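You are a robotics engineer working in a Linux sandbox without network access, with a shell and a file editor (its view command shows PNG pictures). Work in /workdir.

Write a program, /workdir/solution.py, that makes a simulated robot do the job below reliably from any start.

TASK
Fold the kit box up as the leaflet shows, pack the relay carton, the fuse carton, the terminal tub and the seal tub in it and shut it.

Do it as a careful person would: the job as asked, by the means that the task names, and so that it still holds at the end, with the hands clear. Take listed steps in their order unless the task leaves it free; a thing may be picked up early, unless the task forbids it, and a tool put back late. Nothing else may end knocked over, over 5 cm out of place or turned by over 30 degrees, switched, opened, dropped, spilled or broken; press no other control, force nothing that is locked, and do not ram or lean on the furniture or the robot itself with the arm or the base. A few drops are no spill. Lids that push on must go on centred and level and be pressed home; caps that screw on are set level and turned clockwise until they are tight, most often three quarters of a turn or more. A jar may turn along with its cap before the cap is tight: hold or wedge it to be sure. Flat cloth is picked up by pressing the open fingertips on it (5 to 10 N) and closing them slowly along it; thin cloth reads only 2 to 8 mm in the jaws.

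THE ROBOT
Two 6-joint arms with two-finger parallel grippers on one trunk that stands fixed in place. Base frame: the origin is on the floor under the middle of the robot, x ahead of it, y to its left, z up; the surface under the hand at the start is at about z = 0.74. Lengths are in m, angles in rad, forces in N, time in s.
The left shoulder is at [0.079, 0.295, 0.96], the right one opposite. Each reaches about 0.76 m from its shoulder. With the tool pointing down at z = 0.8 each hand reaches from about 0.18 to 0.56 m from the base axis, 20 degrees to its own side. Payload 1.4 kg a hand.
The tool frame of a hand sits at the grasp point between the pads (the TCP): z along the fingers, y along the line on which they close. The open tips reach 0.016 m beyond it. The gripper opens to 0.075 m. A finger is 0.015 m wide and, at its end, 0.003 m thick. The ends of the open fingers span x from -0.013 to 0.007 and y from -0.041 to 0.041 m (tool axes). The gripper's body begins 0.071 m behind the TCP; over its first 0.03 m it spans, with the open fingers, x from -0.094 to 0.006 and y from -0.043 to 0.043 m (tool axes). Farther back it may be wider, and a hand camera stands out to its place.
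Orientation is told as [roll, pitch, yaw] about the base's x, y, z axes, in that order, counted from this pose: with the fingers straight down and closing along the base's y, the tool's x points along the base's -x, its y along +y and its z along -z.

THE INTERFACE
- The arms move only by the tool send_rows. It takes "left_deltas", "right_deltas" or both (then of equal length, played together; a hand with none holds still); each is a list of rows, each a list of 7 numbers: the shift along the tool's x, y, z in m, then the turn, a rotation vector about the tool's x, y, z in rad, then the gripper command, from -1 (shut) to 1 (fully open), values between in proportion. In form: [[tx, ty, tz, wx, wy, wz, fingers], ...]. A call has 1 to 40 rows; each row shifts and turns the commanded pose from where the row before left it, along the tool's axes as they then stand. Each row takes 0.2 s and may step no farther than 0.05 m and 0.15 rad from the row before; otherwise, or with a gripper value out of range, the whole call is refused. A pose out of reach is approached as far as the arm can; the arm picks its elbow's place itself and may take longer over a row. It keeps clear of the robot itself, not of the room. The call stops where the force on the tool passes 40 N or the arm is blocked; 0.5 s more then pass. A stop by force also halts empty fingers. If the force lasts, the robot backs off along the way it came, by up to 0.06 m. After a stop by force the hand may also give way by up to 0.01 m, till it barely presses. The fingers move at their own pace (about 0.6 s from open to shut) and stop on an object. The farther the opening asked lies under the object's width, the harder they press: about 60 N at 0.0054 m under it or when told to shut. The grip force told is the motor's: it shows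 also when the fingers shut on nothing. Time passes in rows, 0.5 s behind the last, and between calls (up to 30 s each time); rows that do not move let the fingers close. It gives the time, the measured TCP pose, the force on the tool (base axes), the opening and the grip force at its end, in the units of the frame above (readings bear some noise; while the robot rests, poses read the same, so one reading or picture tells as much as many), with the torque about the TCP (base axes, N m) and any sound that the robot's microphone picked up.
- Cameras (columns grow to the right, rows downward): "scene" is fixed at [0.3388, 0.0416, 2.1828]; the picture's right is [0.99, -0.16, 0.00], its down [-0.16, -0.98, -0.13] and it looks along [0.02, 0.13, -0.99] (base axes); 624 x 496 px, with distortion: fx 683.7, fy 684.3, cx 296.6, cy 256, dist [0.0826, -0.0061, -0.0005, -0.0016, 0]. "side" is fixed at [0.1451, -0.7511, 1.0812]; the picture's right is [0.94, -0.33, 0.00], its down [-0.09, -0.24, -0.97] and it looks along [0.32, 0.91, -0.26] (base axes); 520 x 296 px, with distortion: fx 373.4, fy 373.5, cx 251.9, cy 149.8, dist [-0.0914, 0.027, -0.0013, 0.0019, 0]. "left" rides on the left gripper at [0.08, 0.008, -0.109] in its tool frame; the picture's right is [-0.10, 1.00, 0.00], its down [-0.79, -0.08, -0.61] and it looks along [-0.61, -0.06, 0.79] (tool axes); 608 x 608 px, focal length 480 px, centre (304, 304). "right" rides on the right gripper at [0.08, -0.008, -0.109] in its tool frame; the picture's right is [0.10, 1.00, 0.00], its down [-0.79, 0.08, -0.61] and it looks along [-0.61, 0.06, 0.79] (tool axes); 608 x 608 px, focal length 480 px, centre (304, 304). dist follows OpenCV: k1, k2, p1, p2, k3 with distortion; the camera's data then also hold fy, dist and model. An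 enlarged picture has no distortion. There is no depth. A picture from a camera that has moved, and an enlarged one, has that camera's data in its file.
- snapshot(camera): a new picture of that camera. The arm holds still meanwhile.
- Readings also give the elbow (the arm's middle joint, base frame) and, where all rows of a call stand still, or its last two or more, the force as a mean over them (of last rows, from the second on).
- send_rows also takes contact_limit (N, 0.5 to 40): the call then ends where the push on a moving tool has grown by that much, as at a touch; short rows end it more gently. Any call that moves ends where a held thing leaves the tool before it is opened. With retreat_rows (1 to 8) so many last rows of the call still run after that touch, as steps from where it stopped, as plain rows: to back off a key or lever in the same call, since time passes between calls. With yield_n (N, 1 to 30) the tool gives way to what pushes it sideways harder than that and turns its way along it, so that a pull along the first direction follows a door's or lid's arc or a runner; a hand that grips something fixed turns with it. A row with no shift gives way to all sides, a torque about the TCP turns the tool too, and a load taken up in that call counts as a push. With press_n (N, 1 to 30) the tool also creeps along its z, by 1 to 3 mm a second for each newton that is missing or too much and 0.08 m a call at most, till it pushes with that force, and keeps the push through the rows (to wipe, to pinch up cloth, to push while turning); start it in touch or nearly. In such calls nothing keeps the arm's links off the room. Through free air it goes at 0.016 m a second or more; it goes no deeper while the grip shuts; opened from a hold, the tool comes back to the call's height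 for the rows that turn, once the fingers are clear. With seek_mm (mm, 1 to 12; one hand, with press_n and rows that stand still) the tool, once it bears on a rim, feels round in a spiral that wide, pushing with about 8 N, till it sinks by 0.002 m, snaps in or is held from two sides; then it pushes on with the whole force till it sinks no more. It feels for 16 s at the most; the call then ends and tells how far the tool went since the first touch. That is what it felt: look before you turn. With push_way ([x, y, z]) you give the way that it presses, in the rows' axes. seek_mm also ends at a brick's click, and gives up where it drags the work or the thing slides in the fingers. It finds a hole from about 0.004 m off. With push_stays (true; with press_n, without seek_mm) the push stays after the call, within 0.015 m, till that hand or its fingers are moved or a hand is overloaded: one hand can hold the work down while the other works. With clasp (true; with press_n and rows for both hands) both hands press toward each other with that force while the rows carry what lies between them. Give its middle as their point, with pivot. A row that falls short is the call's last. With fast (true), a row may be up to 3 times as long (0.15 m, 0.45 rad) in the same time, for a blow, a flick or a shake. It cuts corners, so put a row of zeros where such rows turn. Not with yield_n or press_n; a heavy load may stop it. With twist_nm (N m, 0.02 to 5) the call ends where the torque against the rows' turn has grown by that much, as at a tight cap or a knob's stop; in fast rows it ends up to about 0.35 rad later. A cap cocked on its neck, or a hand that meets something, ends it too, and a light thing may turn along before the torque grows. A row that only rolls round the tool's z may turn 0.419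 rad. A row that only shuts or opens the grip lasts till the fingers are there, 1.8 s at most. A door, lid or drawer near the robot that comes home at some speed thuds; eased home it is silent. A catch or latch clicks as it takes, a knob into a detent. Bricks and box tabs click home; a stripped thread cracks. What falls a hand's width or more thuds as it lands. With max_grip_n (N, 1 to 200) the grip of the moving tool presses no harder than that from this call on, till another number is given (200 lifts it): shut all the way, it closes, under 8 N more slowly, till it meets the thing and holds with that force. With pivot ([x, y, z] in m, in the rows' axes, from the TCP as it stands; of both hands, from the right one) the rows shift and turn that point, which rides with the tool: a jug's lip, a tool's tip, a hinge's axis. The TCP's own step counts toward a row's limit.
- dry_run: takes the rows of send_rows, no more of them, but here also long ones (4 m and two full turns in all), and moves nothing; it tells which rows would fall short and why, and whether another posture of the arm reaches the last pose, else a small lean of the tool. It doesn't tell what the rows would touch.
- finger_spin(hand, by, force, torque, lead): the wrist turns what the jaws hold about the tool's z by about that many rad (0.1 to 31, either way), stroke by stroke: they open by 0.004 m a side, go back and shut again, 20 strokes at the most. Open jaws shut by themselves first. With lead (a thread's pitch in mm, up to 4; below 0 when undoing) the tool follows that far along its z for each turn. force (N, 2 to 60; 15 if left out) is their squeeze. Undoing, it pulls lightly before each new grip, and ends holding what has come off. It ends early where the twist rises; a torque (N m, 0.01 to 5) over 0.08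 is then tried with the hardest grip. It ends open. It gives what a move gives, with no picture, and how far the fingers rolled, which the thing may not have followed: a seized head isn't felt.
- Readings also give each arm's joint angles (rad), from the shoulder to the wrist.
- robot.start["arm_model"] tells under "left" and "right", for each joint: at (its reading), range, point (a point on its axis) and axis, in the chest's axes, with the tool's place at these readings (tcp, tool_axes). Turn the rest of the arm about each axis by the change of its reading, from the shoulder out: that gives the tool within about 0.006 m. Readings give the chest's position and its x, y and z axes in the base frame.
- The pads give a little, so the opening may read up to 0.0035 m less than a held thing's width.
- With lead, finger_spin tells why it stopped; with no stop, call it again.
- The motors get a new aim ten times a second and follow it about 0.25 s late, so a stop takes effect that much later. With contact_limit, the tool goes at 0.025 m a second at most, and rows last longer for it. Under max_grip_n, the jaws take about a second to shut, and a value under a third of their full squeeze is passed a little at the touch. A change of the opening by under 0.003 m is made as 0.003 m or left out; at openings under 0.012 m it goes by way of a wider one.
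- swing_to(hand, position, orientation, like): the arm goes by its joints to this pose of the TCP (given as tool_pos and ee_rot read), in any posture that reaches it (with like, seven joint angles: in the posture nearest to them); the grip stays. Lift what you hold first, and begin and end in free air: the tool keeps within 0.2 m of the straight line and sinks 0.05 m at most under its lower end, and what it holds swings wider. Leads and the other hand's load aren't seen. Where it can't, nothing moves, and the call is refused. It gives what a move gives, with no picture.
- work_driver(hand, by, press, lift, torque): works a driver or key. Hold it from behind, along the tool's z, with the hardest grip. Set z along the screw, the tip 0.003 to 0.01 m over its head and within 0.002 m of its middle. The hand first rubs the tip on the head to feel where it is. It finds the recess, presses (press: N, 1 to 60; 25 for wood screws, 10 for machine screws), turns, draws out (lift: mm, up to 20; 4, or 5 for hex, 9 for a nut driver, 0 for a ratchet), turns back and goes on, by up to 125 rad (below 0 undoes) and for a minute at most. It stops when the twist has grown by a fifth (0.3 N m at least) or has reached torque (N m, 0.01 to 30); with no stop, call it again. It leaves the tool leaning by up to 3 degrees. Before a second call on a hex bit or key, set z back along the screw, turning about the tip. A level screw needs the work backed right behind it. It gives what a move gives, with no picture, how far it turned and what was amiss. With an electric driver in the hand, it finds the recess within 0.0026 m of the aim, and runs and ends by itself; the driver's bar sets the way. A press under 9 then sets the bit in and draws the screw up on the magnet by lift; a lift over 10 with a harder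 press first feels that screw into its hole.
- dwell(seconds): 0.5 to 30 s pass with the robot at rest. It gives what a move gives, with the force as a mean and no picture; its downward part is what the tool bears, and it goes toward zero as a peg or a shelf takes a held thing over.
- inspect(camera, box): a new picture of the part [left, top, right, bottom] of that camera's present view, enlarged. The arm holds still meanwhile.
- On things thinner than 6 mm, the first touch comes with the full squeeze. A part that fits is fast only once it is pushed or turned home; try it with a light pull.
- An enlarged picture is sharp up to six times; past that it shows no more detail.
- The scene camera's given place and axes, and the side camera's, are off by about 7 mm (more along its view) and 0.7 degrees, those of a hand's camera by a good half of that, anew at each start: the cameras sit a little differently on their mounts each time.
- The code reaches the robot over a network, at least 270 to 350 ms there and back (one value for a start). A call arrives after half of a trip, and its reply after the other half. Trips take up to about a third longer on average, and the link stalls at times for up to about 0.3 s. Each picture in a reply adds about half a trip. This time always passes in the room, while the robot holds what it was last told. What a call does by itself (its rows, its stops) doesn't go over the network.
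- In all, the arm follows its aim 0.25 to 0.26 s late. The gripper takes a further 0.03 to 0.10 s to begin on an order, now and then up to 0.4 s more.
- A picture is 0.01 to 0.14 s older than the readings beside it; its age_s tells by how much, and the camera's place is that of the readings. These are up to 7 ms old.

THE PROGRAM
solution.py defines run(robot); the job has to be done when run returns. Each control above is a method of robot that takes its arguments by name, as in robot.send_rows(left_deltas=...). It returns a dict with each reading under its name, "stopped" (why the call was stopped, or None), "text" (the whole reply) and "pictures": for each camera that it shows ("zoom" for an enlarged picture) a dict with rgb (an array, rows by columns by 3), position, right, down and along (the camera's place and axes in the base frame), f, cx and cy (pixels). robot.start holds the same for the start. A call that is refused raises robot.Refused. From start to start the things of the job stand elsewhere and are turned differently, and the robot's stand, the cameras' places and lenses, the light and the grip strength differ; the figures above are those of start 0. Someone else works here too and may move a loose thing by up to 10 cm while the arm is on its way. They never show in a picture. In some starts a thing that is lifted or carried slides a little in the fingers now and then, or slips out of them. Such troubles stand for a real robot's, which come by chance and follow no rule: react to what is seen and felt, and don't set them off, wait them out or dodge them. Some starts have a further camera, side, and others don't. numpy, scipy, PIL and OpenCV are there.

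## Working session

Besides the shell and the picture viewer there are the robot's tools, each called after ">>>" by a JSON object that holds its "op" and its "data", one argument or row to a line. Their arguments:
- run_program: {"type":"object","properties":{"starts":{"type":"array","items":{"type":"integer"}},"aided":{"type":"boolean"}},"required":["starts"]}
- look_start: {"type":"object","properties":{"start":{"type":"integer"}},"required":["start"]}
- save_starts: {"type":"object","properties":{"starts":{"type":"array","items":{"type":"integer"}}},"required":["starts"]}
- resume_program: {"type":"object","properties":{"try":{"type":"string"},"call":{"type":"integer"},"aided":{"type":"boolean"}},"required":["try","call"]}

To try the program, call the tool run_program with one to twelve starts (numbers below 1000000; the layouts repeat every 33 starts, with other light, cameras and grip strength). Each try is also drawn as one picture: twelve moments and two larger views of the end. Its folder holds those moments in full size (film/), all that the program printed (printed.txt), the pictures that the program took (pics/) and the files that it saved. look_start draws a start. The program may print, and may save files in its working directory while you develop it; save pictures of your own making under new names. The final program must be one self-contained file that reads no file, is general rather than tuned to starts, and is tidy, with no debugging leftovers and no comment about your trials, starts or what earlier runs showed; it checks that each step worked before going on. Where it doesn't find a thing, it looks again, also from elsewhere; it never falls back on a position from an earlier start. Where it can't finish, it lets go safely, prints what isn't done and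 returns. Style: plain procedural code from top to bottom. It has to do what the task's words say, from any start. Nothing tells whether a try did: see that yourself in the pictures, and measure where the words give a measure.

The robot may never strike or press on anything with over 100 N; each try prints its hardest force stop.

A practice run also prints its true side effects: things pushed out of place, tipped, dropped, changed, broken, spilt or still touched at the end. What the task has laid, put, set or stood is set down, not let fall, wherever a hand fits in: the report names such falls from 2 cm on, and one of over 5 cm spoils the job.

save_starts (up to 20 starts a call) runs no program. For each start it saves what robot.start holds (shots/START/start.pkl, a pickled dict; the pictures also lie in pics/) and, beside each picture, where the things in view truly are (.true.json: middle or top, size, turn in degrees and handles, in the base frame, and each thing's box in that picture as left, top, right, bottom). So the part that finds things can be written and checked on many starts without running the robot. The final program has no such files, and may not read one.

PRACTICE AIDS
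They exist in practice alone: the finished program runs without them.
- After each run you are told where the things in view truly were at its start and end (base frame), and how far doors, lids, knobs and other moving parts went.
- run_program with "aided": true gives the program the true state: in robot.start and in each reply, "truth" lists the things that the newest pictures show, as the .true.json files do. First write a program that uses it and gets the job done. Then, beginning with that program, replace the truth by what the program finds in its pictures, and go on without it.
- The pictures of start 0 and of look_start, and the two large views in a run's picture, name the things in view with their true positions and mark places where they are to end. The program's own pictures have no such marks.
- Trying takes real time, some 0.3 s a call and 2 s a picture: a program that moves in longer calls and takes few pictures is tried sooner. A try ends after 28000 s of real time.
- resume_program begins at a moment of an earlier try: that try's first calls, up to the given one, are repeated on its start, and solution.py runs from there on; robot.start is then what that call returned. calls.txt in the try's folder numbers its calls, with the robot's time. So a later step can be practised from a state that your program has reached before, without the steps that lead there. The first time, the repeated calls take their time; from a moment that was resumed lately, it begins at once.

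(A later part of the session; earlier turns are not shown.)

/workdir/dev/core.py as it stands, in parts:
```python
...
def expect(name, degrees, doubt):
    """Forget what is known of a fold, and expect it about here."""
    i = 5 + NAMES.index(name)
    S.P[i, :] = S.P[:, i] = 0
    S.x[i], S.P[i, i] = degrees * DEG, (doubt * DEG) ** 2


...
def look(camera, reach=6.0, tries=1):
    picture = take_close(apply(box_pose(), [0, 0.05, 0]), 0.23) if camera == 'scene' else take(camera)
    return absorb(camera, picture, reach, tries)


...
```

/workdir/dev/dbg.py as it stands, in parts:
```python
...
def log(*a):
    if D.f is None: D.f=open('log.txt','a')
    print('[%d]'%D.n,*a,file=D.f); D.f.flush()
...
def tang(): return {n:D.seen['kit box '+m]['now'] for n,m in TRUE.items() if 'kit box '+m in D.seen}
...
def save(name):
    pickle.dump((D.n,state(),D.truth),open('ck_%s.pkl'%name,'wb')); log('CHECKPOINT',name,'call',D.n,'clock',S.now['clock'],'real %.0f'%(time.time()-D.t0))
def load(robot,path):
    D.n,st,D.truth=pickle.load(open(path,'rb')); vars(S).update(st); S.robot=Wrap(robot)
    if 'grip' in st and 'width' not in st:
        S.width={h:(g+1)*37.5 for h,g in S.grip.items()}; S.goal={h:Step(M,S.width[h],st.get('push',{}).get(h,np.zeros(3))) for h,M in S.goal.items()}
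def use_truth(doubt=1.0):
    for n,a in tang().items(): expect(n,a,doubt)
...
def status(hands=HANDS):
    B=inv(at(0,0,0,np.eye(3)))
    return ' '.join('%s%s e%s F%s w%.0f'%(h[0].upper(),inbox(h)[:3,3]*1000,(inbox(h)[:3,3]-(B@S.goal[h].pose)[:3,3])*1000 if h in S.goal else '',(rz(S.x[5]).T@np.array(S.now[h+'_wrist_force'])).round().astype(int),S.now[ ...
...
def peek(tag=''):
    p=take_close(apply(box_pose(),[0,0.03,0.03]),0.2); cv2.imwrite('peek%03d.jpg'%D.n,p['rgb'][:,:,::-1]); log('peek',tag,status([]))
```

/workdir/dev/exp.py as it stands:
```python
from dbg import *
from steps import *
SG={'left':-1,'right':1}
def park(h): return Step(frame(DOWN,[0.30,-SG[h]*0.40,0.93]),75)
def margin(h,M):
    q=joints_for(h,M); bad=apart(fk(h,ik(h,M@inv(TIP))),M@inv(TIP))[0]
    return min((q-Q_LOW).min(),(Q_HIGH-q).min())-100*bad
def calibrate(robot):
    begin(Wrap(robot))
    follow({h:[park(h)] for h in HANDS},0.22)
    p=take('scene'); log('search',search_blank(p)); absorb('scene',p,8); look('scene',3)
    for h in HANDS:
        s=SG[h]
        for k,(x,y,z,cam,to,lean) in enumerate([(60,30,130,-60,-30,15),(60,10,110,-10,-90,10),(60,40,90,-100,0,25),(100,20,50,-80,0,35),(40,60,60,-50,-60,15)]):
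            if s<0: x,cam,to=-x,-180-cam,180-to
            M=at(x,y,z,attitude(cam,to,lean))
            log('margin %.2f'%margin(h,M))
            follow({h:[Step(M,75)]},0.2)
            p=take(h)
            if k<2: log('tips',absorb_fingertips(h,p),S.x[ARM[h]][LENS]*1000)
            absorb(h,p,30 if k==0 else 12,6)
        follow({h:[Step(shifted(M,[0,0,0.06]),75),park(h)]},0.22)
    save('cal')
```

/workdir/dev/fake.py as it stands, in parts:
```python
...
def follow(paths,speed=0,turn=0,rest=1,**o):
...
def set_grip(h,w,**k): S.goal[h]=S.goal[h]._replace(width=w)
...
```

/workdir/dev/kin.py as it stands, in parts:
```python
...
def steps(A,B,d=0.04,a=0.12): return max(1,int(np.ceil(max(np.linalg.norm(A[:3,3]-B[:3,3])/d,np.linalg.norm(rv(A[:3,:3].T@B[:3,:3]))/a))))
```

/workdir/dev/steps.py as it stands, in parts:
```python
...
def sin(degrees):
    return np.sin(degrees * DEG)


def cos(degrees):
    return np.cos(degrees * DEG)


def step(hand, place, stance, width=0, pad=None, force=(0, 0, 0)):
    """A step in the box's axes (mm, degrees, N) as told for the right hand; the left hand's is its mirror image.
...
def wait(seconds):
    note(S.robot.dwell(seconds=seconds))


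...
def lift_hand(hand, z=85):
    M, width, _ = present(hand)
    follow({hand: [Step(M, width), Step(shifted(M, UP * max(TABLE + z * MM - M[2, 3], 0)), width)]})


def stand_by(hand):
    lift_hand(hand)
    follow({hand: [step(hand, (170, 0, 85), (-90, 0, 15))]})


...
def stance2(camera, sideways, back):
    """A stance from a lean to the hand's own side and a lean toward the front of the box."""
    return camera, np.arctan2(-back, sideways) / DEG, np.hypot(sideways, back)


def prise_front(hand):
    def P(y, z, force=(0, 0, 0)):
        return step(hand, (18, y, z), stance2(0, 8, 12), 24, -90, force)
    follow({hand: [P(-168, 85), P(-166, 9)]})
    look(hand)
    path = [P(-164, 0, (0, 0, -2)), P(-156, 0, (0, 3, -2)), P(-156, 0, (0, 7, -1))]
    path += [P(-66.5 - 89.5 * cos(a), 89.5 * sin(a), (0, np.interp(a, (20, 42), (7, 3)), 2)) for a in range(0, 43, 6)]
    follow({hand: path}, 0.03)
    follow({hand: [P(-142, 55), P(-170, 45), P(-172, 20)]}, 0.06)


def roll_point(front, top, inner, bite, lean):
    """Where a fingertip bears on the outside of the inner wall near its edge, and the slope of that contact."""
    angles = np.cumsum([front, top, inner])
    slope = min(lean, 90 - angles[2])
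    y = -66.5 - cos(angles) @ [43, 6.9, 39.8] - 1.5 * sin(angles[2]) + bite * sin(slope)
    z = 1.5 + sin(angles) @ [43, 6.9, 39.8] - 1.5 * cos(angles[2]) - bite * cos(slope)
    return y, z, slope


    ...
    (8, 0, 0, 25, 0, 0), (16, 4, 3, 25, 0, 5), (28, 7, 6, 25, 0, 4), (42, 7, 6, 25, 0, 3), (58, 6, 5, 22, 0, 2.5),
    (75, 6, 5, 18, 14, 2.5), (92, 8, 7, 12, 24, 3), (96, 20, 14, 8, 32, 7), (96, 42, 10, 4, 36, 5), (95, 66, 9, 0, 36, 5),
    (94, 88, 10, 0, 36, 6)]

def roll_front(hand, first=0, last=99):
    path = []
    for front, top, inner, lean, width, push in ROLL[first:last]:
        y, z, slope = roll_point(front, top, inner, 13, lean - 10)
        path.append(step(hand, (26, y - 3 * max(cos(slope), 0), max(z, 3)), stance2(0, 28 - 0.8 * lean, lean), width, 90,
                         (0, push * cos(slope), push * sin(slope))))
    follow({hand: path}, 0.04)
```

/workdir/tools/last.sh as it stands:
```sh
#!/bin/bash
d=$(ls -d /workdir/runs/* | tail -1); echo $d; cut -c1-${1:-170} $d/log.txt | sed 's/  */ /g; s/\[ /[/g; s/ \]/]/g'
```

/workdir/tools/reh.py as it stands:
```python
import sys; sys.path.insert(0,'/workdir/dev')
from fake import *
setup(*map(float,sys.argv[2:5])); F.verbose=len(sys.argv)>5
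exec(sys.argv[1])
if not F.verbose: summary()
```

```bash
cd /workdir && tools/last.sh 230 | sed -E 's/(rside|lside|rfe|lfe|rbe|lbe)=[0-9]+ //g; s/\(42.*//'
```

```text
/workdir/runs/025_start24
[93] --- 8 12 7 2
[94] run R[20.9 -152.9 11.5] e[2.8 -0.6 0.] F[0 -1 1] w25 | 
[95] run R[22.4 -155.3 3.2] e[4.2 -5.1 0.7] F[3 -3 6] w25 | 
[96] run R[19.3 -141.7 4.2] e[1.1 2.6 1.7] F[3 -10 4] w26 | 
[97] run R[19.2 -141.2 4.5] e[1.1 3.1 2.] F[3 -10 3] w26 | 
[98] run R[19.4 -140.8 10.9] e[1.2 3.5 2.4] F[-1 -8 -2] w26 | front=3 top=1 inner=1 
[99] run R[19.6 -139.9 18.9] e[1.4 3.3 2.4] F[0 -8 -2] w26 | front=6 top=4 inner=4 
[100] run R[20.9 -156.7 13.1] e[2.7 -0.4 -1.4] F[-3 2 -1] w25 | inner=1 
[100] --- 0 12 7 4
[101] run R[18.9 -151.8 10.] e[0.9 0.5 -1.5] F[2 -2 1] w25 | inner=1 
[102] run R[20.1 -152.4 3.1] e[2.1 -2.2 0.6] F[2 -3 8] w25 | inner=1 
[103] run R[17.3 -141.6 4.] e[-0.7 2.7 1.5] F[3 -10 5] w26 | 
[104] run R[17.2 -140.8 4.3] e[-0.8 3.5 1.8] F[4 -9 3] w26 | 
[105] run R[17.4 -140.3 11.4] e[-0.6 4. 2.9] F[0 -7 -2] w26 | front=4 top=2 inner=1 
[106] run R[17.7 -139. 19.9] e[-0.3 4.3 3.4] F[0 -8 -2] w26 | front=7 top=5 inner=4 
[107] run R[20.2 -157.3 13.3] e[2.2 -1.1 -1.2] F[-2 2 -1] w25 | 
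[107] --- 0 5 9 4
[108] run R[16.7 -151.8 8.3] e[-1.3 0.3 -1.7] F[2 -2 1] w25 | 
[109] run R[16.9 -151.8 1.8] e[-1.1 -1.7 0.8] F[2 -3 6] w25 | 
[110] run R[15.1 -140.4 1.9] e[-2.9 3.7 0.9] F[2 -12 7] w24 | 
[111] run R[15.2 -140. 2.3] e[-2.8 4.1 1.3] F[3 -12 2] w24 | 
[112] run R[15.5 -139.5 9.] e[-2.5 4.6 2.] F[-1 -8 -2] w24 | front=3 top=1 
[113] run R[15.8 -138.3 18.3] e[-2.2 4.7 3.3] F[1 -9 -2] w24 | front=6 top=5 inner=4 
[114] run R[19.8 -157. 11.2] e[1.8 -0.9 -1.8] F[-2 3 -2] w23 | 
[114] --- 0 25 9 4
[115] run R[17.6 -153.4 13.5] e[-0.4 -0.3 -0.6] F[1 -1 1] w23 | 
[116] run R[19.2 -154.3 5.7] e[1.2 -3.2 0.6] F[2 -3 9] w23 | 
[117] run R[16.8 -142. 6.8] e[-1.2 3.1 1.7] F[4 -11 6] w24 | 
[118] run R[16.4 -141.4 7.4] e[-1.6 3.8 2.3] F[4 -11 2] w24 | 
[119] run R[16.7 -140.8 13.6] e[-1.3 4.3 2.6] F[1 -9 -2] w24 | front=3 top=2 inner=1 
[120] run R[17. -139.4 23.] e[-1. 4.7 4.] F[1 -9 -2] w24 | front=6 top=5 inner=4 
[121] run R[20.1 -158.2 13.9] e[2.1 -1. -3.2] F[-2 1 -3] w23 | 
[121] --- 8 12 9 4
[122] run R[16.7 -152.2 11.2] e[-1.5 0.1 -0.3] F[4 -2 1] w23 | 
[123] run R[20.7 -155.4 2.9] e[2.6 -5.1 0.4] F[1 -3 9] w23 | 
[124] run R[19.1 -140.3 4.2] e[1. 4. 1.8] F[5 -13 6] w24 | 
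[125] run R[18.7 -139.3 4.7] e[0.6 4.9 2.2] F[3 -12 3] w24 | 
[126] run R[19.1 -138.8 9.2] e[0.9 5.4 0.7] F[1 -10 -3] w24 | front=3 (430 2 741 y-89 t0)
[127] run R[19.3 -137.9 18.4] e[1.1 5.4 1.9] F[3 -8 -2] w24 | front=6 top=4 inner=4 (430 2 741 y-89 t0)
[128] run R[18.7 -156. 13.3] e[0.5 0.3 -1.2] F[-2 2 -1] w23 | inner=1 (430 2 741 y-89 t0)
```

```bash
cd /workdir && python3 - <<'E'
s=open('/workdir/dev/steps.py').read()
a=s.index('def prise_front'); b=s.index('def roll_point')
s=s[:a]+'''def prise_front(hand):
    def P(y, z, force=(0, 0, 0)):
        return step(hand, (18, y, z), (0, -90, 12), 24, -90, force)
    follow({hand: [P(-168, 85), P(-164, 9)]})
    look(hand)
    follow({hand: [P(-162, 0, (0, 0, -4)), P(-156, 0, (0, 8, -4))]}, 0.03, rest=2)
    path = [P(-156, 0, (0, 8, 0))] * 2
    path += [P(-66.5 - 89 * cos(a), 88 * sin(a), (0, np.interp(a, (10, 25, 42), (8, 6, 3)), 2)) for a in range(0, 43, 6)]
    follow({hand: path}, 0.03, rest=6)
    follow({hand: [P(-142, 55), P(-170, 45), P(-172, 20)]}, 0.06)


'''+s[b:]
open('/workdir/dev/steps.py','w').write(s)
E
cat > solution.py <<'E'
import sys; sys.path.insert(0,'/workdir/dev')
from exp import *
def run(robot):
    load(robot,'/workdir/runs/024_start24/ck_held.pkl')
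    prise_front('right')
    save('prised')
    for k in range(0,11): roll_front('right',k,k+1)
    peek()
    save('rolled')
E
cat > tools/last.sh <<'E'
#!/bin/bash
d=$(ls -d /workdir/runs/* | tail -1); echo $d; sed -E "s/  */ /g; s/\[ /[/g; s/ \]/]/g; s/\.( |\])/\1/g; s/(${2:-zzz})=[-0-9~\/?]+ ?//g" $d/log.txt | cut -c1-${1:-200}
E
```

```text
(no output)
```

>>> {"op": "resume_program", "data": {
  "try": "024_start24",
  "call": 93,
  "aided": true
}}

```text
start 24: the program ran to its end; ended at 303 s after 17 calls; force stops 0; side effects: kit box is still touched; kit box right front ear is still touched; picture: runs/026_start24/film.png
truly, at the start (base frame, m): kit box middle [0.393, 0.037, 0.741], turned -81.0 degrees; relay carton middle [0.569, 0.239, 0.755], turned -139.0 degrees; kit box inside top [0.395, 0.038, 0.743], turned -81.0 degrees; fuse carton middle [0.562, 0.323, 0.75], turned -135.0 degrees; terminal tub middle [0.363, -0.221, 0.753], turned -41.0 degrees; seal tub middle [0.435, -0.215, 0.751], turned 36.0 degrees; kit box right front ear middle [0.321, -0.084, 0.741], turned to -0.0 degrees (shut 90.0, open 0.0); kit box right side middle [0.411, -0.069, 0.741], turned to 0.0 degrees (shut 90.0, open 0.0); kit box front wall middle [0.306, 0.023, 0.741], turned to -0.0 degrees (shut 90.0, open 0.0); kit box wall top middle [0.281, 0.019, 0.741], turned to -0.0 degrees (shut 90.0, open 0.0); kit box inner wall middle [0.257, 0.015, 0.741], turned to -0.0 degrees (shut 90.0, open 0.0); kit box right back ear middle [0.497, -0.055, 0.741], turned to 0.0 degrees (shut 90.0, open 0.0); kit box back wall middle [0.48, 0.052, 0.741], turned to -0.0 degrees (shut 90.0, open 0.0); kit box left front ear middle [0.286, 0.129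, 0.741], turned to -0.0 degrees (shut 90.0, open 0.0); kit box left side middle [0.375, 0.144, 0.741], turned to 0.0 degrees (shut 90.0, open 0.0); kit box right lid wing middle [0.581, -0.031, 0.741], turned to 0.0 degrees (shut 90.0, open 0.0)
truly, at the end (base frame, m): kit box middle [0.428, 0.002, 0.741], turned -90.0 degrees; relay carton middle [0.569, 0.239, 0.755], turned -139.0 degrees; kit box inside top [0.43, 0.002, 0.743], turned -90.0 degrees; fuse carton middle [0.562, 0.323, 0.75], turned -135.0 degrees; terminal tub middle [0.363, -0.221, 0.753], turned -41.0 degrees; seal tub middle [0.435, -0.215, 0.751], turned 36.0 degrees; kit box right front ear middle [0.351, -0.062, 0.763], turned to 57.5 degrees (shut 90.0, open 0.0); kit box front wall middle [0.34, 0.001, 0.742], turned to 0.1 degrees (shut 90.0, open 0.0); kit box left side middle [0.427, 0.097, 0.762], turned to 67.8 degrees (shut 90.0, open 0.0); kit box left back ear middle [0.494, 0.075, 0.77], turned to 81.1 degrees (shut 90.0, open 0.0); kit box wall top middle [0.315, 0.001, 0.742], turned to -0.2 degrees (shut 90.0, open 0.0); kit box inner wall middle [0.29, 0.001, 0.742], turned to 0.0 degrees (shut 90.0, open 0.0); kit box back wall middle [0.516, 0.003, 0.742], turned to 0.0 degrees (shut 90.0, open 0.0); kit box left front ear middle [0.36, 0.072, 0.771], turned to 80.1 degrees (shut 90.0, open 0.0); kit box right side middle [0.429, -0.084, 0.763], turned to 89.8 degrees (shut 90.0, open 0.0); kit box right back ear middle [0.495, -0.06, 0.763], turned to 81.8 degrees (shut 90.0, open 0.0)
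truly, parts that move: kit box right front ear turns from 90 (shut) to 0 (open) degrees: -0 at the start, -0 to 82.5 on the way, 57.5 at the end; kit box right side turns from 90 (shut) to 0 (open) degrees: 0 at the start, 0 to 89.8 on the way, 89.8 at the end; kit box front wall turns from 90 (shut) to 0 (open) degrees: -0 at the start, -0 to 0.1 on the way, 0.1 at the end; kit box wall top turns from 90 (shut) to 0 (open) degrees: -0 at the start, -0.3 to -0 on the way, -0.2 at the end; kit box inner wall turns from 90 (shut) to 0 (open) degrees: -0 at the start, -0 to -0 on the way, 0 at the end; kit box right back ear turns from 90 (shut) to 0 (open) degrees: 0 at the start, 0 to 81.8 on the way, 81.8 at the end; kit box back wall turns from 90 (shut) to 0 (open) degrees: -0 at the start, -0 to -0 on the way, 0 at the end; kit box left front ear turns from 90 (shut) to 0 (open) degrees: -0 at the start, -0 to 80.1 on the way, 80.1 at the end
```

```bash
cd /workdir && tools/last.sh 230 'rbe|lbe'
```

```text
/workdir/runs/026_start24
[94] prise_front R[19.9 -154.4 12.2] e[1.9 -2.1 0.7] F[0 -1 1] w25 | rside=73 lside=68 rfe=82 lfe=80 (427 2 741 y-90 t0)
[95] look right True fit 0.66 n 595 0.1s jump [0.9 0.5 1.3] box [419.2 1.1] -89.7 (427 2 741 y-90 t0) rside=73~0/73 lside=68~0/68 rfe=84~0/82 lfe=80~3/80 
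[96] prise_front R[20.5 -141.3 4.9] e[2.5 2.9 2.4] F[4 -11 7] w26 | rside=73 lside=68 rfe=82 lfe=80 (427 2 741 y-90 t0)
[97] prise_front R[9.9 -99.6 69.3] e[-8.1 21.3 7.9] F[0 -1 -2] w23 | rside=73 lside=68 rfe=82 lfe=80 (428 2 741 y-90 t0)
[98] prise_front R[16.2 -160.7 17.6] e[-1.8 -0.4 -4.9] F[1 -1 2] w23 | rside=73 lside=68 rfe=82 lfe=80 (428 2 741 y-90 t0)
[98] CHECKPOINT prised call 98 clock 285.0 real 19
[99] roll_front R[24.3 -157.3 2.8] e[-1.7 -2.2 -0.2] F[-3 1 2] w0 | rside=73 lside=68 rfe=82 lfe=80 (428 2 741 y-90 t0)
[100] roll_front R[17.7 -126.7 27.5] e[-8.3 24.4 10.1] F[2 0 -2] w0 | rside=73 lside=68 rfe=82 lfe=80 (428 2 741 y-90 t0)
[101] roll_front R[17.5 -118 47.7] e[-8.5 22.7 9.6] F[-1 -1 -2] w0 | rside=73 lside=68 rfe=82 lfe=80 (428 2 741 y-90 t0)
[102] roll_front R[18.9 -109.5 61.8] e[-7.1 17.1 7.1] F[-1 0 -2] w0 | rside=73 lside=68 rfe=82 lfe=80 (428 2 741 y-90 t0)
[103] roll_front R[19.8 -93.2 74.1] e[-6.2 15 6] F[-1 0 -2] w0 | rside=73 lside=68 rfe=82 lfe=80 (428 2 741 y-90 t0)
[104] roll_front R[19.7 -75 81.2] e[-6 16.7 6.8] F[4 -2 -1] w14 | rside=73 lside=68 rfe=82 lfe=80 (428 2 741 y-90 t0)
[105] roll_front R[22.2 -52.9 78.4] e[-3.4 19.1 3.5] F[2 -2 0] w24 | rside=73 lside=68 rfe=82 lfe=80 (428 2 741 y-90 t0)
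[106] roll_front R[28.8 -32.2 67.7] e[3.2 28.9 -2.1] F[3 -2 2] w32 | rside=73 lside=68 rfe=82 lfe=80 (428 2 741 y-90 t0)
[107] roll_front R[31.2 -43.4 54] e[5.5 11.1 -9.1] F[1 -3 1] w35 | rside=73 lside=68 rfe=82 lfe=80 (428 2 741 y-90 t0)
[108] roll_front R[33.5 -51.3 39] e[7.5 -2.6 -13.7] F[2 -3 1] w35 | rside=74 lside=68 rfe=81 lfe=80 (428 2 741 y-90 t0)
[109] roll_front R[31.7 -70.8 23.2] e[5.7 -22.8 -16.8] F[-1 -2 4] w35 | rside=90 lside=68 rfe=58 lfe=80 (428 2 741 y-90 t0)
[110] peek | rside=90 lside=68 rfe=58 lfe=80 (428 2 741 y-90 t0)
[110] CHECKPOINT rolled call 110 clock 302.3 real 37
```

```bash
cd /workdir && cat > solution.py <<'E'
import sys; sys.path.insert(0,'/workdir/dev')
from exp import *
def run(robot):
    load(robot,'/workdir/runs/024_start24/ck_held.pkl')
    hand='right'
    for k,(x,w,lean,push,speed,pause) in enumerate([(18,24,12,8,.03,0),(18,24,12,8,.03,0),(8,24,12,8,.03,0),(8,36,12,8,.03,0),(8,36,12,8,.015,0),(8,36,12,8,.06,0),(8,36,12,5,.03,0),(8,36,4,8,.03,0),(8,36,25,8,.03,0),(18,24,12,8,.03,1),(8,36,12,12,.03,0)]):
        log('---',x,w,lean,push,speed,pause)
        def P(y, z, force=(0, 0, 0)):
            return step(hand, (x, y, z), (0,-90,lean), w, -90, force)
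        core.follow.__globals__['_follow']({hand: [P(-168, 85 if k==0 else 12), P(-164, 9)]})
        if k==0: look(hand)
        if pause: follow({hand: [P(-162, 0, (0, 0, -4))]}, 0.03, rest=2)
        follow({hand: [P(-162, 0, (0, 0, -4)), P(-156, 0, (0, push, -4))]}, 0.03, rest=2)
        path = [P(-156, 0, (0, push, 0))] * 2
        path += [P(-66.5 - 89 * cos(a), 88 * sin(a), (0, push, 2)) for a in (0,6,9)]
        follow({hand: path}, speed)
        core.follow.__globals__['_follow']({hand: [P(-156, 10),P(-168,12)]},0.03)
E
```

```text
(no output)
```

>>> {"op": "resume_program", "data": {
  "try": "024_start24",
  "call": 93,
  "aided": true
}}

```text
start 24: the program ran to its end; ended at 369 s after 46 calls; force stops 0; side effects: kit box is still touched; picture: runs/027_start24/film.png
truly, at the start (base frame, m): kit box middle [0.393, 0.037, 0.741], turned -81.0 degrees; relay carton middle [0.569, 0.239, 0.755], turned -139.0 degrees; kit box inside top [0.395, 0.038, 0.743], turned -81.0 degrees; fuse carton middle [0.562, 0.323, 0.75], turned -135.0 degrees; terminal tub middle [0.363, -0.221, 0.753], turned -41.0 degrees; seal tub middle [0.435, -0.215, 0.751], turned 36.0 degrees; kit box right front ear middle [0.321, -0.084, 0.741], turned to -0.0 degrees (shut 90.0, open 0.0); kit box right side middle [0.411, -0.069, 0.741], turned to 0.0 degrees (shut 90.0, open 0.0); kit box front wall middle [0.306, 0.023, 0.741], turned to -0.0 degrees (shut 90.0, open 0.0); kit box wall top middle [0.281, 0.019, 0.741], turned to -0.0 degrees (shut 90.0, open 0.0); kit box inner wall middle [0.257, 0.015, 0.741], turned to -0.0 degrees (shut 90.0, open 0.0); kit box right back ear middle [0.497, -0.055, 0.741], turned to 0.0 degrees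 (shut 90.0, open 0.0); kit box back wall middle [0.48, 0.052, 0.741], turned to -0.0 degrees (shut 90.0, open 0.0); kit box left front ear middle [0.286, 0.129, 0.741], turned to -0.0 degrees (shut 90.0, open 0.0); kit box left side middle [0.375, 0.144, 0.741], turned to 0.0 degrees (shut 90.0, open 0.0); kit box right lid wing middle [0.581, -0.031, 0.741], turned to 0.0 degrees (shut 90.0, open 0.0)
truly, at the end (base frame, m): kit box middle [0.431, 0.002, 0.741], turned -89.0 degrees; relay carton middle [0.569, 0.239, 0.755], turned -139.0 degrees; kit box inside top [0.433, 0.002, 0.743], turned -89.0 degrees; fuse carton middle [0.562, 0.323, 0.75], turned -135.0 degrees; terminal tub middle [0.363, -0.221, 0.753], turned -41.0 degrees; seal tub middle [0.435, -0.215, 0.751], turned 36.0 degrees; kit box inner wall middle [0.294, -0.001, 0.743], turned to 1.0 degrees (shut 90.0, open 0.0); kit box wall top middle [0.318, 0.0, 0.742], turned to 0.9 degrees (shut 90.0, open 0.0); kit box left side middle [0.43, 0.097, 0.762], turned to 67.8 degrees (shut 90.0, open 0.0); kit box left back ear middle [0.497, 0.075, 0.77], turned to 81.1 degrees (shut 90.0, open 0.0); kit box front wall middle [0.343, 0.0, 0.742], turned to 0.2 degrees (shut 90.0, open 0.0); kit box back wall middle [0.52, 0.004, 0.741], turned to 0.0 degrees (shut 90.0, open 0.0); kit box left front ear middle [0.362, 0.071, 0.771], turned to 80.1 degrees (shut 90.0, open 0.0); kit box right front ear middle [0.366, -0.066, 0.77], turned to 82.4 degrees (shut 90.0, open 0.0); kit box right back ear middle [0.499, -0.067, 0.769], turned to 81.7 degrees (shut 90.0, open 0.0); kit box right side middle [0.433, -0.091, 0.762], turned to 72.9 degrees (shut 90.0, open 0.0)
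truly, parts that move: kit box right front ear turns from 90 (shut) to 0 (open) degrees: -0 at the start, -0 to 82.5 on the way, 82.4 at the end; kit box right side turns from 90 (shut) to 0 (open) degrees: 0 at the start, 0 to 73 on the way, 72.9 at the end; kit box front wall turns from 90 (shut) to 0 (open) degrees: -0 at the start, -0 to 6.5 on the way, 0.2 at the end; kit box wall top turns from 90 (shut) to 0 (open) degrees: -0 at the start, -0.2 to 6.3 on the way, 0.9 at the end; kit box inner wall turns from 90 (shut) to 0 (open) degrees: -0 at the start, -0 to 5.7 on the way, 1 at the end; kit box right back ear turns from 90 (shut) to 0 (open) degrees: 0 at the start, 0 to 81.8 on the way, 81.7 at the end; kit box back wall turns from 90 (shut) to 0 (open) degrees: -0 at the start, -0 to -0 on the way, 0 at the end; kit box left front ear turns from 90 (shut) to 0 (open) degrees: -0 at the start, -0 to 80.1 on the way, 80.1 at the end
```

```bash
cd /workdir && tools/last.sh 130 'rbe|lbe|rside|lside|rfe|lfe'
```

```text
/workdir/runs/027_start24
[93] --- 18 24 12 8 0.03 0
[95] look right True fit 0.66 n 595 0.1s jump [0.9 0.5 1.3] box [419.2 1.1] -89.7 (427 2 741 y-90 t0) 
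[96] run R[20.5 -141.3 4.9] e[2.5 2.9 2.4] F[4 -11 7] w26 | (427 2 741 y-90 t0)
[97] run R[21.2 -139.8 18.8] e[3.2 2.9 2.5] F[2 -9 -3] w24 | front=5 top=4 inner=3 (428 2 741 y-90 t0)
[98] --- 18 24 12 8 0.03 0
[100] run R[17.3 -141 4.6] e[-0.7 3.2 2.2] F[2 -11 6] w24 | (428 2 741 y-89 t0)
[101] run R[17.8 -138.6 19.8] e[-0.2 4.1 3.6] F[-2 -9 -3] w24 | front=6 top=5 inner=4 (428 2 741 y-89 t0)
[102] --- 8 24 12 8 0.03 0
[104] run R[6.7 -140.9 5] e[-1.3 3.4 2.5] F[3 -11 3] w24 | top=1 inner=1 (428 2 741 y-89 t0)
[105] run R[7.3 -138.8 20.5] e[-0.7 3.8 4.2] F[1 -8 -3] w24 | front=6 top=5 inner=4 (429 2 741 y-89 t0)
[106] --- 8 36 12 8 0.03 0
[108] run R[7.7 -134.3 6.1] e[-0.3 4.1 2.3] F[2 -11 6] w36 | (429 2 741 y-89 t0)
[109] run R[8.1 -132.2 22.1] e[0.1 4.6 4.6] F[1 -9 -1] w36 | front=6 top=5 inner=4 (429 2 741 y-89 t0)
[110] --- 8 36 12 8 0.015 0
[112] run R[7.8 -134.3 5.9] e[-0.2 4.1 2.1] F[3 -11 6] w36 | (429 2 741 y-89 t0)
[113] run R[8.2 -131.8 21.2] e[0.2 5 3.7] F[0 -9 -1] w36 | front=6 top=5 inner=4 (429 2 741 y-89 t0)
[114] --- 8 36 12 8 0.06 0
[116] run R[8.2 -133.7 6.3] e[0.2 4.7 2.6] F[3 -11 6] w36 | (429 2 741 y-89 t0)
[117] run R[8.7 -132 20.9] e[0.7 4.8 3.4] F[0 -9 -2] w36 | front=6 top=5 inner=4 (430 2 741 y-89 t0)
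[118] --- 8 36 12 5 0.03 0
[120] run R[5.8 -135 5.9] e[-2.2 3.4 2.2] F[2 -7 5] w36 | (430 2 741 y-89 t0)
[121] run R[6.2 -132.9 20] e[-1.8 3.9 2.5] F[0 -6 -2] w36 | front=6 top=4 inner=3 (430 2 741 y-89 t0)
[122] --- 8 36 4 8 0.03 0
[124] run R[4.1 -132.9 3.2] e[-3.9 5.1 1.9] F[3 -11 6] w36 | (430 2 741 y-89 t0)
[125] run R[4.5 -131.2 18.7] e[-3.5 5.2 3.7] F[1 -8 -2] w36 | front=6 top=4 inner=4 (430 2 741 y-89 t0)
[126] --- 8 36 25 8 0.03 0
[128] run R[5.9 -135.5 10.8] e[-2.1 4.2 3.2] F[3 -10 6] w36 | (430 2 741 y-89 t0)
[129] run R[6.6 -133.3 25.5] e[-1.4 4.8 4.1] F[0 -8 -1] w36 | front=6 top=4 inner=4 (430 2 741 y-89 t0)
[130] --- 18 24 12 8 0.03 1
[132] run R[19 -155.2 3.6] e[1 -4.9 1.1] F[-1 -2 9] w24 | inner=1 (430 2 741 y-89 t0)
[133] run R[16.1 -138.8 4.7] e[-1.9 5.5 2.2] F[2 -10 7] w25 | (430 2 741 y-89 t0)
[134] run R[16.5 -136.7 19.6] e[-1.5 5.9 3.4] F[0 -9 0] w25 | front=6 top=4 inner=4 (431 2 741 y-89 t0)
[135] --- 8 36 12 12 0.03 0
[137] run R[5.9 -130.9 6.5] e[-2.1 7.5 2.8] F[4 -15 5] w37 | (431 2 741 y-89 t0)
[138] run R[6.6 -128.6 22.8] e[-1.4 8.2 5.3] F[1 -12 -1] w37 | front=5 top=6 inner=6 (431 2 741 y-89 t0)
```

```bash
cd /workdir
cat > solution.py <<'E'
import sys; sys.path.insert(0,'/workdir/dev')
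from exp import *
import dbg
def ang(): log('   angles',{k:v for k,v in tang().items() if k in('front','top','inner')})
def run(robot):
    load(robot,'/workdir/runs/024_start24/ck_held.pkl')
    hand='right'
    def P(y, z, force=(0, 0, 0),lean=12):
        return step(hand, (12, y, z), (0,-90,lean), 24, -90, force)
    follow({hand: [P(-168, 85), P(-164, 9)]})
    follow({hand: [P(-162, 0, (0, 0, -4)), P(-156, 0, (0, 8, -4))]}, 0.03, rest=2)
    follow({hand: [P(-156, 0, (0, 8, 0)),P(-154,18,(0,8,2))]}, 0.03,rest=10); ang()
    follow({hand: [P(-155,10,(0,3,0)),P(-158,6),P(-168,6)]},0.02); ang()
    follow({hand: [P(-164, 0, (0, 0, -3),25), P(-156, 0, (0, 6, -3),25)]}, 0.03, rest=2); ang()
    for y,z,f in ((-153,18,6),(-146,32,5),(-134,46,4),(-122,58,3)):
        follow({hand: [P(y,z,(0,f,2.5),25)]},0.03); ang()
    follow({hand: [P(-134,46,lean=25),P(-152,30,lean=25),P(-170,20,lean=25)]},0.03); ang()
    save('prised')
    for k in range(0,11): roll_front('right',k,k+1)
    peek()
    save('rolled')
E
```

```text
(no output)
```

>>> {"op": "resume_program", "data": {
  "try": "024_start24",
  "call": 93,
  "aided": true
}}

```text
start 24: the program ran to its end; ended at 314 s after 22 calls; force stops 0; side effects: kit box is still touched; kit box front is still touched; kit box inner is still touched; picture: runs/028_start24/film.png
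truly, at the start (base frame, m): kit box middle [0.393, 0.037, 0.741], turned -81.0 degrees; relay carton middle [0.569, 0.239, 0.755], turned -139.0 degrees; kit box inside top [0.395, 0.038, 0.743], turned -81.0 degrees; fuse carton middle [0.562, 0.323, 0.75], turned -135.0 degrees; terminal tub middle [0.363, -0.221, 0.753], turned -41.0 degrees; seal tub middle [0.435, -0.215, 0.751], turned 36.0 degrees; kit box right front ear middle [0.321, -0.084, 0.741], turned to -0.0 degrees (shut 90.0, open 0.0); kit box right side middle [0.411, -0.069, 0.741], turned to 0.0 degrees (shut 90.0, open 0.0); kit box front wall middle [0.306, 0.023, 0.741], turned to -0.0 degrees (shut 90.0, open 0.0); kit box wall top middle [0.281, 0.019, 0.741], turned to -0.0 degrees (shut 90.0, open 0.0); kit box inner wall middle [0.257, 0.015, 0.741], turned to -0.0 degrees (shut 90.0, open 0.0); kit box right back ear middle [0.497, -0.055, 0.741], turned to 0.0 degrees (shut 90.0, open 0.0); kit box back wall middle [0.48, 0.052, 0.741], turned to -0.0 degrees (shut 90.0, open 0.0); kit box left front ear middle [0.286, 0.129, 0.741], turned to -0.0 degrees (shut 90.0, open 0.0); kit box left side middle [0.375, 0.144, 0.741], turned to 0.0 degrees (shut 90.0, open 0.0); kit box right lid wing middle [0.581, -0.031, 0.741], turned to 0.0 degrees (shut 90.0, open 0.0)
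truly, at the end (base frame, m): kit box middle [0.428, 0.002, 0.741], turned -90.0 degrees; relay carton middle [0.569, 0.239, 0.755], turned -139.0 degrees; kit box inside top [0.43, 0.002, 0.743], turned -90.0 degrees; fuse carton middle [0.562, 0.323, 0.75], turned -135.0 degrees; terminal tub middle [0.363, -0.221, 0.753], turned -41.0 degrees; seal tub middle [0.435, -0.215, 0.751], turned 36.0 degrees; kit box inner wall middle [0.403, 0.002, 0.783], turned to 12.5 degrees (shut 90.0, open 0.0); kit box wall top middle [0.379, 0.002, 0.783], turned to 59.5 degrees (shut 90.0, open 0.0); kit box front wall middle [0.369, 0.002, 0.762], turned to 108.7 degrees (shut 90.0, open 0.0); kit box left side middle [0.427, 0.099, 0.761], turned to 61.7 degrees (shut 90.0, open 0.0); kit box left back ear middle [0.495, 0.078, 0.772], turned to 81.1 degrees (shut 90.0, open 0.0); kit box right front ear middle [0.39, -0.084, 0.766], turned to 154.9 degrees (shut 90.0, open 0.0); kit box left front ear middle [0.389, 0.088, 0.766], turned to 154.6 degrees (shut 90.0, open 0.0); kit box right side middle [0.429, -0.094, 0.761], turned to 62.7 degrees (shut 90.0, open 0.0); kit box back wall middle [0.516, 0.003, 0.741], turned to 0.0 degrees (shut 90.0, open 0.0); kit box right back ear middle [0.495, -0.072, 0.772], turned to 81.8 degrees (shut 90.0, open 0.0)
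truly, parts that move: kit box right front ear turns from 90 (shut) to 0 (open) degrees: -0 at the start, -0 to 154.9 on the way, 154.9 at the end; kit box right side turns from 90 (shut) to 0 (open) degrees: 0 at the start, 0 to 73 on the way, 62.7 at the end; kit box front wall turns from 90 (shut) to 0 (open) degrees: -0 at the start, -0 to 108.7 on the way, 108.7 at the end; kit box wall top turns from 90 (shut) to 0 (open) degrees: -0 at the start, -0.9 to 59.5 on the way, 59.5 at the end; kit box inner wall turns from 90 (shut) to 0 (open) degrees: -0 at the start, -0.6 to 12.5 on the way, 12.5 at the end; kit box right back ear turns from 90 (shut) to 0 (open) degrees: 0 at the start, 0 to 81.8 on the way, 81.8 at the end; kit box back wall turns from 90 (shut) to 0 (open) degrees: -0 at the start, -0 to -0 on the way, 0 at the end; kit box left front ear turns from 90 (shut) to 0 (open) degrees: -0 at the start, -0 to 154.6 on the way, 154.6 at the end
```

```bash
cd /workdir && tools/last.sh 170 'rbe|lbe'
```

```text
/workdir/runs/028_start24
[94] run R[13.7 -153.7 11.9] e[1.7 -1.4 0.4] F[0 0 1] w25 | rside=73 lside=68 rfe=82 lfe=80 (427 2 741 y-90 t0)
[95] run R[14 -142.5 3.5] e[2 1.8 1] F[3 -11 6] w24 | rside=73 lside=68 rfe=82 lfe=80 (427 2 741 y-90 t0)
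[96] run R[14.6 -138.9 25] e[2.6 3.4 4.5] F[0 -8 -1] w24 | rside=73 lside=68 rfe=82 lfe=80 front=7 top=7 inner=6 (428 2 741 y-90 t0)
[96] angles {'front': 6.8, 'top': 7.2, 'inner': 6.5}
[97] run R[13.1 -157.4 6.6] e[1.1 -1.1 -1.9] F[-3 2 -2] w23 | rside=73 lside=68 rfe=82 lfe=80 top=1 inner=1 (428 2 741 y-90 t0)
[97] angles {'front': 0.9, 'top': 1.3, 'inner': 1.3}
[98] run R[10.8 -143.5 6.7] e[-1.2 1.6 1.6] F[2 -8 6] w23 | rside=73 lside=68 rfe=82 lfe=80 top=1 inner=1 (428 2 741 y-90 t0)
[98] angles {'front': 0.7, 'top': 1.2, 'inner': 1.2}
[99] run R[11.4 -139.3 28.2] e[-0.6 2.8 5.1] F[0 -6 -2] w24 | rside=73 lside=68 rfe=82 lfe=80 front=9 top=7 inner=6 (428 2 741 y-90 t0)
[99] angles {'front': 9.0, 'top': 7.3, 'inner': 6.4}
[100] run R[11.8 -131.9 42.3] e[-0.2 3.3 5.2] F[-2 -5 -4] w23 | rside=73 lside=68 rfe=82 lfe=80 front=16 top=12 inner=11 (428 2 741 y-90 t0)
[100] angles {'front': 15.5, 'top': 12.0, 'inner': 10.6}
[101] run R[11.8 -118 57.4] e[-0.2 5.1 6.3] F[0 -4 -1] w23 | rside=73 lside=68 rfe=82 lfe=80 front=30 top=12 inner=11 (428 2 741 y-90 t0)
[101] angles {'front': 29.9, 'top': 12.2, 'inner': 10.9}
[102] run R[11.4 -102.8 69.7] e[-0.6 8.3 6.6] F[1 -2 -3] w23 | rside=73 lside=68 rfe=82 lfe=80 front=46 top=9 inner=8 (428 2 741 y-90 t0)
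[102] angles {'front': 45.7, 'top': 9.3, 'inner': 8.1}
[103] run R[12.8 -159.2 25.2] e[0.8 -0.1 0.1] F[0 1 2] w23 | rside=73 lside=68 rfe=82 lfe=80 front=17 (428 2 741 y-90 t0)
[103] angles {'front': 16.9, 'top': 0.5, 'inner': 0.7}
[103] CHECKPOINT prised call 103 clock 295.9 real 32
[104] roll_front R[27.7 -155.3 3.3] e[1.7 -0.3 0.3] F[0 -1 1] w0 | rside=73 lside=68 rfe=82 lfe=80 front=15 (428 2 741 y-90 t0)
[105] roll_front R[26.8 -147 20.8] e[0.8 4.1 3.4] F[1 -7 0] w0 | rside=73 lside=68 rfe=82 lfe=80 front=23 (428 2 741 y-90 t0)
[106] roll_front R[27.5 -133.5 43.5] e[1.5 7.2 5.4] F[2 -5 -1] w0 | rside=73 lside=68 rfe=82 lfe=80 front=36 top=5 inner=4 (428 2 741 y-90 t0)
[107] roll_front R[27.8 -118.8 57.7] e[1.8 7.8 3] F[1 -3 -4] w0 | rside=73 lside=68 rfe=82 lfe=80 front=46 top=7 inner=6 (428 2 741 y-90 t0)
[108] roll_front R[27 -103.5 68.4] e[1 4.7 0.3] F[0 -2 -3] w0 | rside=73 lside=68 rfe=82 lfe=80 front=59 top=7 inner=6 (428 2 741 y-90 t0)
[109] roll_front R[26.5 -88.3 74.4] e[0.7 3.4 0] F[1 -4 -1] w14 | rside=72 lside=67 rfe=84 lfe=83 front=75 top=7 inner=6 (428 2 741 y-90 t0)
[110] roll_front R[25.8 -65 76.3] e[0.2 7 1.5] F[2 -5 1] w24 | rside=72 lside=67 rfe=108 lfe=103 front=96 top=8 inner=6 (428 2 741 y-90 t0)
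[111] roll_front R[26.3 -49.2 69.1] e[0.7 11.9 -0.6] F[1 -5 3] w32 | rside=69 lside=64 rfe=143 lfe=129 front=104 top=18 inner=12 (428 2 741 y-90 t0)
[112] roll_front R[26.2 -45.6 65.5] e[0.4 8.9 2.4] F[2 -4 5] w35 | rside=67 lside=62 rfe=146 lfe=134 front=106 top=25 inner=12 (428 2 741 y-90 t0)
[113] roll_front R[25.9 -38.4 55] e[-0.1 10.2 2.3] F[1 -2 5] w35 | rside=64 lside=61 rfe=144 lfe=141 front=107 top=46 inner=12 (428 2 741 y-90 t0)
[114] roll_front R[26.2 -37.8 44] e[0.2 10.3 4] F[1 -1 9] w35 | rside=63 lside=62 rfe=155 lfe=154 front=109 top=59 inner=12 (428 2 741 y-90 t0)
[115] peek | rside=63 lside=62 rfe=155 lfe=154 front=109 top=59 inner=12 (428 2 741 y-90 t0)
[115] CHECKPOINT rolled call 115 clock 313.6 real 53
```

```bash
cd /workdir
python3 - <<'E'
s=open('/workdir/dev/steps.py').read()
a=s.index('def prise_front'); b=s.index('def roll_point')
s=s[:a]+'''def prise_front(hand):
    def P(y, z, force=(0, 0, 0), lean=25):
        return step(hand, (12, y, z), (0, -90, lean), 24, -90, force)
    follow({hand: [P(-168, 85, lean=12), P(-164, 9, lean=12)]})
    look(hand)
    follow({hand: [P(-162, 0, (0, 0, -4), 12), P(-156, 0, (0, 8, -4), 12)]}, 0.03, rest=2)
    follow({hand: [P(-156, 0, (0, 8, 0), 12), P(-154, 18, (0, 8, 2), 12)]}, 0.03, rest=10)
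    follow({hand: [P(-155, 10, (0, 3, 0), 12), P(-158, 6, lean=12), P(-168, 6, lean=12)]}, 0.02)
    follow({hand: [P(-164, 0, (0, 0, -3)), P(-156, 0, (0, 6, -3))]}, 0.03, rest=2)
    follow({hand: [P(y, z, (0, f, 2.5)) for y, z, f in ((-153, 18, 6), (-146, 32, 5), (-134, 46, 4), (-118, 60, 3))]}, 0.03, rest=5)
    follow({hand: [P(-134, 46), P(-152, 30), P(-170, 20)]}, 0.03)
    expect('front', 18, 6)


def hold_side(hand, press=18):
    """Pinch a side wall, set it upright and press the box down by it."""
    def P(x, z, width, lean, push=(0, 0, 0)):
        return step(hand, (x, 0, z), stance2(-90, lean, -14), width, force=push)
    follow({hand: [P(104, 85, 40, 10), P(94, 25, 40, 10)]})
    look(hand)
    follow({hand: [P(86.5, 10, 24, 0), P(86.5, 4, 0, 0), P(86.5, 3, 0, 0, (-2, 0, -press))]}, 0.03, rest=2)
    expect(hand[0] + 'side', 90, 2)


'''+s[b:]
s=s.replace("28 - 0.8 * lean","30 - 0.5 * lean")
open('/workdir/dev/steps.py','w').write(s)
E
python3 tools/reh.py "ears(); stand_by('left'); hold_side('left'); roll_front('right')" 0.425 0 -90 v | tail -3
```

```text
hold_side l    j 0.18 l4@0 gap 404 finger/finger@0 x 419 finger z 74 body card 15 finger/lbe@1
hold_side l    j 0.20 l4@0 gap 393 CMD fore/finger@2 x 356 cam z 60 body card -1 finger/lbe@2
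roll_front r   j 0.53 r3@0 gap 37 cam/finger@6 x 156 wrist z 56 body card 5 finger/rfe@10
```

```bash
cd /workdir && python3 - <<'E'
s=open('/workdir/dev/steps.py').read()
s=s.replace("return step(hand, (x, 0, z), stance2(-90, lean, -14), width, force=push)","return step(hand, (x, -3, z), stance2(-90, lean, -11), width, force=push)")
s=s.replace("""(92, 8, 7, 12, 24, 3), (96, 20, 14, 8, 32, 7), (96, 42, 10, 4, 36, 5), (95, 66, 9, 0, 36, 5),
    (94, 88, 10, 0, 36, 6)]""","""(90, 8, 7, 12, 24, 3), (92, 18, 14, 8, 32, 7), (92, 42, 10, 4, 36, 5), (92, 66, 9, 0, 38, 5),
    (91, 85, 12, 0, 38, 8), (91, 92, 25, 0, 35, 11), (90, 92, 45, 0, 30, 7), (90, 92, 62, 0, 24, 3), (90, 90, 75, 0, 18, 1)]""")
open('/workdir/dev/steps.py','w').write(s)
E
cat > solution.py <<'E'
import sys; sys.path.insert(0,'/workdir/dev')
from exp import *
def run(robot):
    load(robot,'/workdir/runs/028_start24/ck_prised.pkl'); use_truth()
    lift_hand('left')
    hold_side('left')
    save('side')
    for k in range(0,15):
        roll_front('right',k,k+1)
        if k in(10,12): peek()
    set_grip('right',0); wait(1); log(status()); peek()
    set_grip('right',30); lift_hand('right'); stand_by('right'); set_grip('left',30); stand_by('left'); peek()
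    save('rolled')
E
```

```text
(no output)
```

>>> {"op": "resume_program", "data": {
  "try": "028_start24",
  "call": 103,
  "aided": true
}}

```text
start 24: the program crashed; ended at 347 s after 30 calls; force stops 1, the hardest at 40 N; side effects: none; picture: runs/029_start24/film.png
truly, at the start (base frame, m): kit box middle [0.393, 0.037, 0.741], turned -81.0 degrees; relay carton middle [0.569, 0.239, 0.755], turned -139.0 degrees; kit box inside top [0.395, 0.038, 0.743], turned -81.0 degrees; fuse carton middle [0.562, 0.323, 0.75], turned -135.0 degrees; terminal tub middle [0.363, -0.221, 0.753], turned -41.0 degrees; seal tub middle [0.435, -0.215, 0.751], turned 36.0 degrees; kit box right front ear middle [0.321, -0.084, 0.741], turned to -0.0 degrees (shut 90.0, open 0.0); kit box right side middle [0.411, -0.069, 0.741], turned to 0.0 degrees (shut 90.0, open 0.0); kit box front wall middle [0.306, 0.023, 0.741], turned to -0.0 degrees (shut 90.0, open 0.0); kit box wall top middle [0.281, 0.019, 0.741], turned to -0.0 degrees (shut 90.0, open 0.0); kit box inner wall middle [0.257, 0.015, 0.741], turned to -0.0 degrees (shut 90.0, open 0.0); kit box right back ear middle [0.497, -0.055, 0.741], turned to 0.0 degrees (shut 90.0, open 0.0); kit box back wall middle [0.48, 0.052, 0.741], turned to -0.0 degrees (shut 90.0, open 0.0); kit box left front ear middle [0.286, 0.129, 0.741], turned to -0.0 degrees (shut 90.0, open 0.0); kit box left side middle [0.375, 0.144, 0.741], turned to 0.0 degrees (shut 90.0, open 0.0); kit box right lid wing middle [0.581, -0.031, 0.741], turned to 0.0 degrees (shut 90.0, open 0.0)
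truly, at the end (base frame, m): kit box middle [0.431, -0.003, 0.742], turned -89.0 degrees; relay carton middle [0.569, 0.239, 0.755], turned -139.0 degrees; kit box inside top [0.432, -0.003, 0.743], turned -89.0 degrees; fuse carton middle [0.562, 0.323, 0.75], turned -135.0 degrees; terminal tub middle [0.363, -0.221, 0.753], turned -41.0 degrees; seal tub middle [0.435, -0.215, 0.751], turned 36.0 degrees; kit box left side middle [0.43, 0.091, 0.762], turned to 67.9 degrees (shut 90.0, open 0.0); kit box left front ear middle [0.362, 0.066, 0.771], turned to 80.2 degrees (shut 90.0, open 0.0); kit box left back ear middle [0.502, 0.071, 0.77], turned to 69.9 degrees (shut 90.0, open 0.0); kit box right side middle [0.432, -0.096, 0.762], turned to 73.6 degrees (shut 90.0, open 0.0); kit box inner wall middle [0.346, -0.004, 0.802], turned to 5.0 degrees (shut 90.0, open 0.0); kit box front wall middle [0.351, -0.004, 0.759], turned to 51.7 degrees (shut 90.0, open 0.0); kit box wall top middle [0.338, -0.004, 0.779], turned to 51.5 degrees (shut 90.0, open 0.0); kit box right front ear middle [0.365, -0.071, 0.77], turned to 82.5 degrees (shut 90.0, open 0.0); kit box right back ear middle [0.498, -0.072, 0.769], turned to 81.6 degrees (shut 90.0, open 0.0); kit box back wall middle [0.519, -0.002, 0.742], turned to 0.0 degrees (shut 90.0, open 0.0)
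truly, parts that move: kit box right front ear turns from 90 (shut) to 0 (open) degrees: -0 at the start, -0 to 113 on the way, 82.5 at the end; kit box right side turns from 90 (shut) to 0 (open) degrees: 0 at the start, 0 to 91.9 on the way, 73.6 at the end; kit box front wall turns from 90 (shut) to 0 (open) degrees: -0 at the start, -0 to 91 on the way, 51.7 at the end; kit box wall top turns from 90 (shut) to 0 (open) degrees: -0 at the start, -0.4 to 92.9 on the way, 51.5 at the end; kit box inner wall turns from 90 (shut) to 0 (open) degrees: -0 at the start, -0.1 to 17.2 on the way, 5 at the end; kit box right back ear turns from 90 (shut) to 0 (open) degrees: 0 at the start, 0 to 81.8 on the way, 81.6 at the end; kit box back wall turns from 90 (shut) to 0 (open) degrees: -0 at the start, -0 to 0.1 on the way, 0 at the end; kit box left front ear turns from 90 (shut) to 0 (open) degrees: -0 at the start, -0 to 96.7 on the way, 80.2 at the end
short
```

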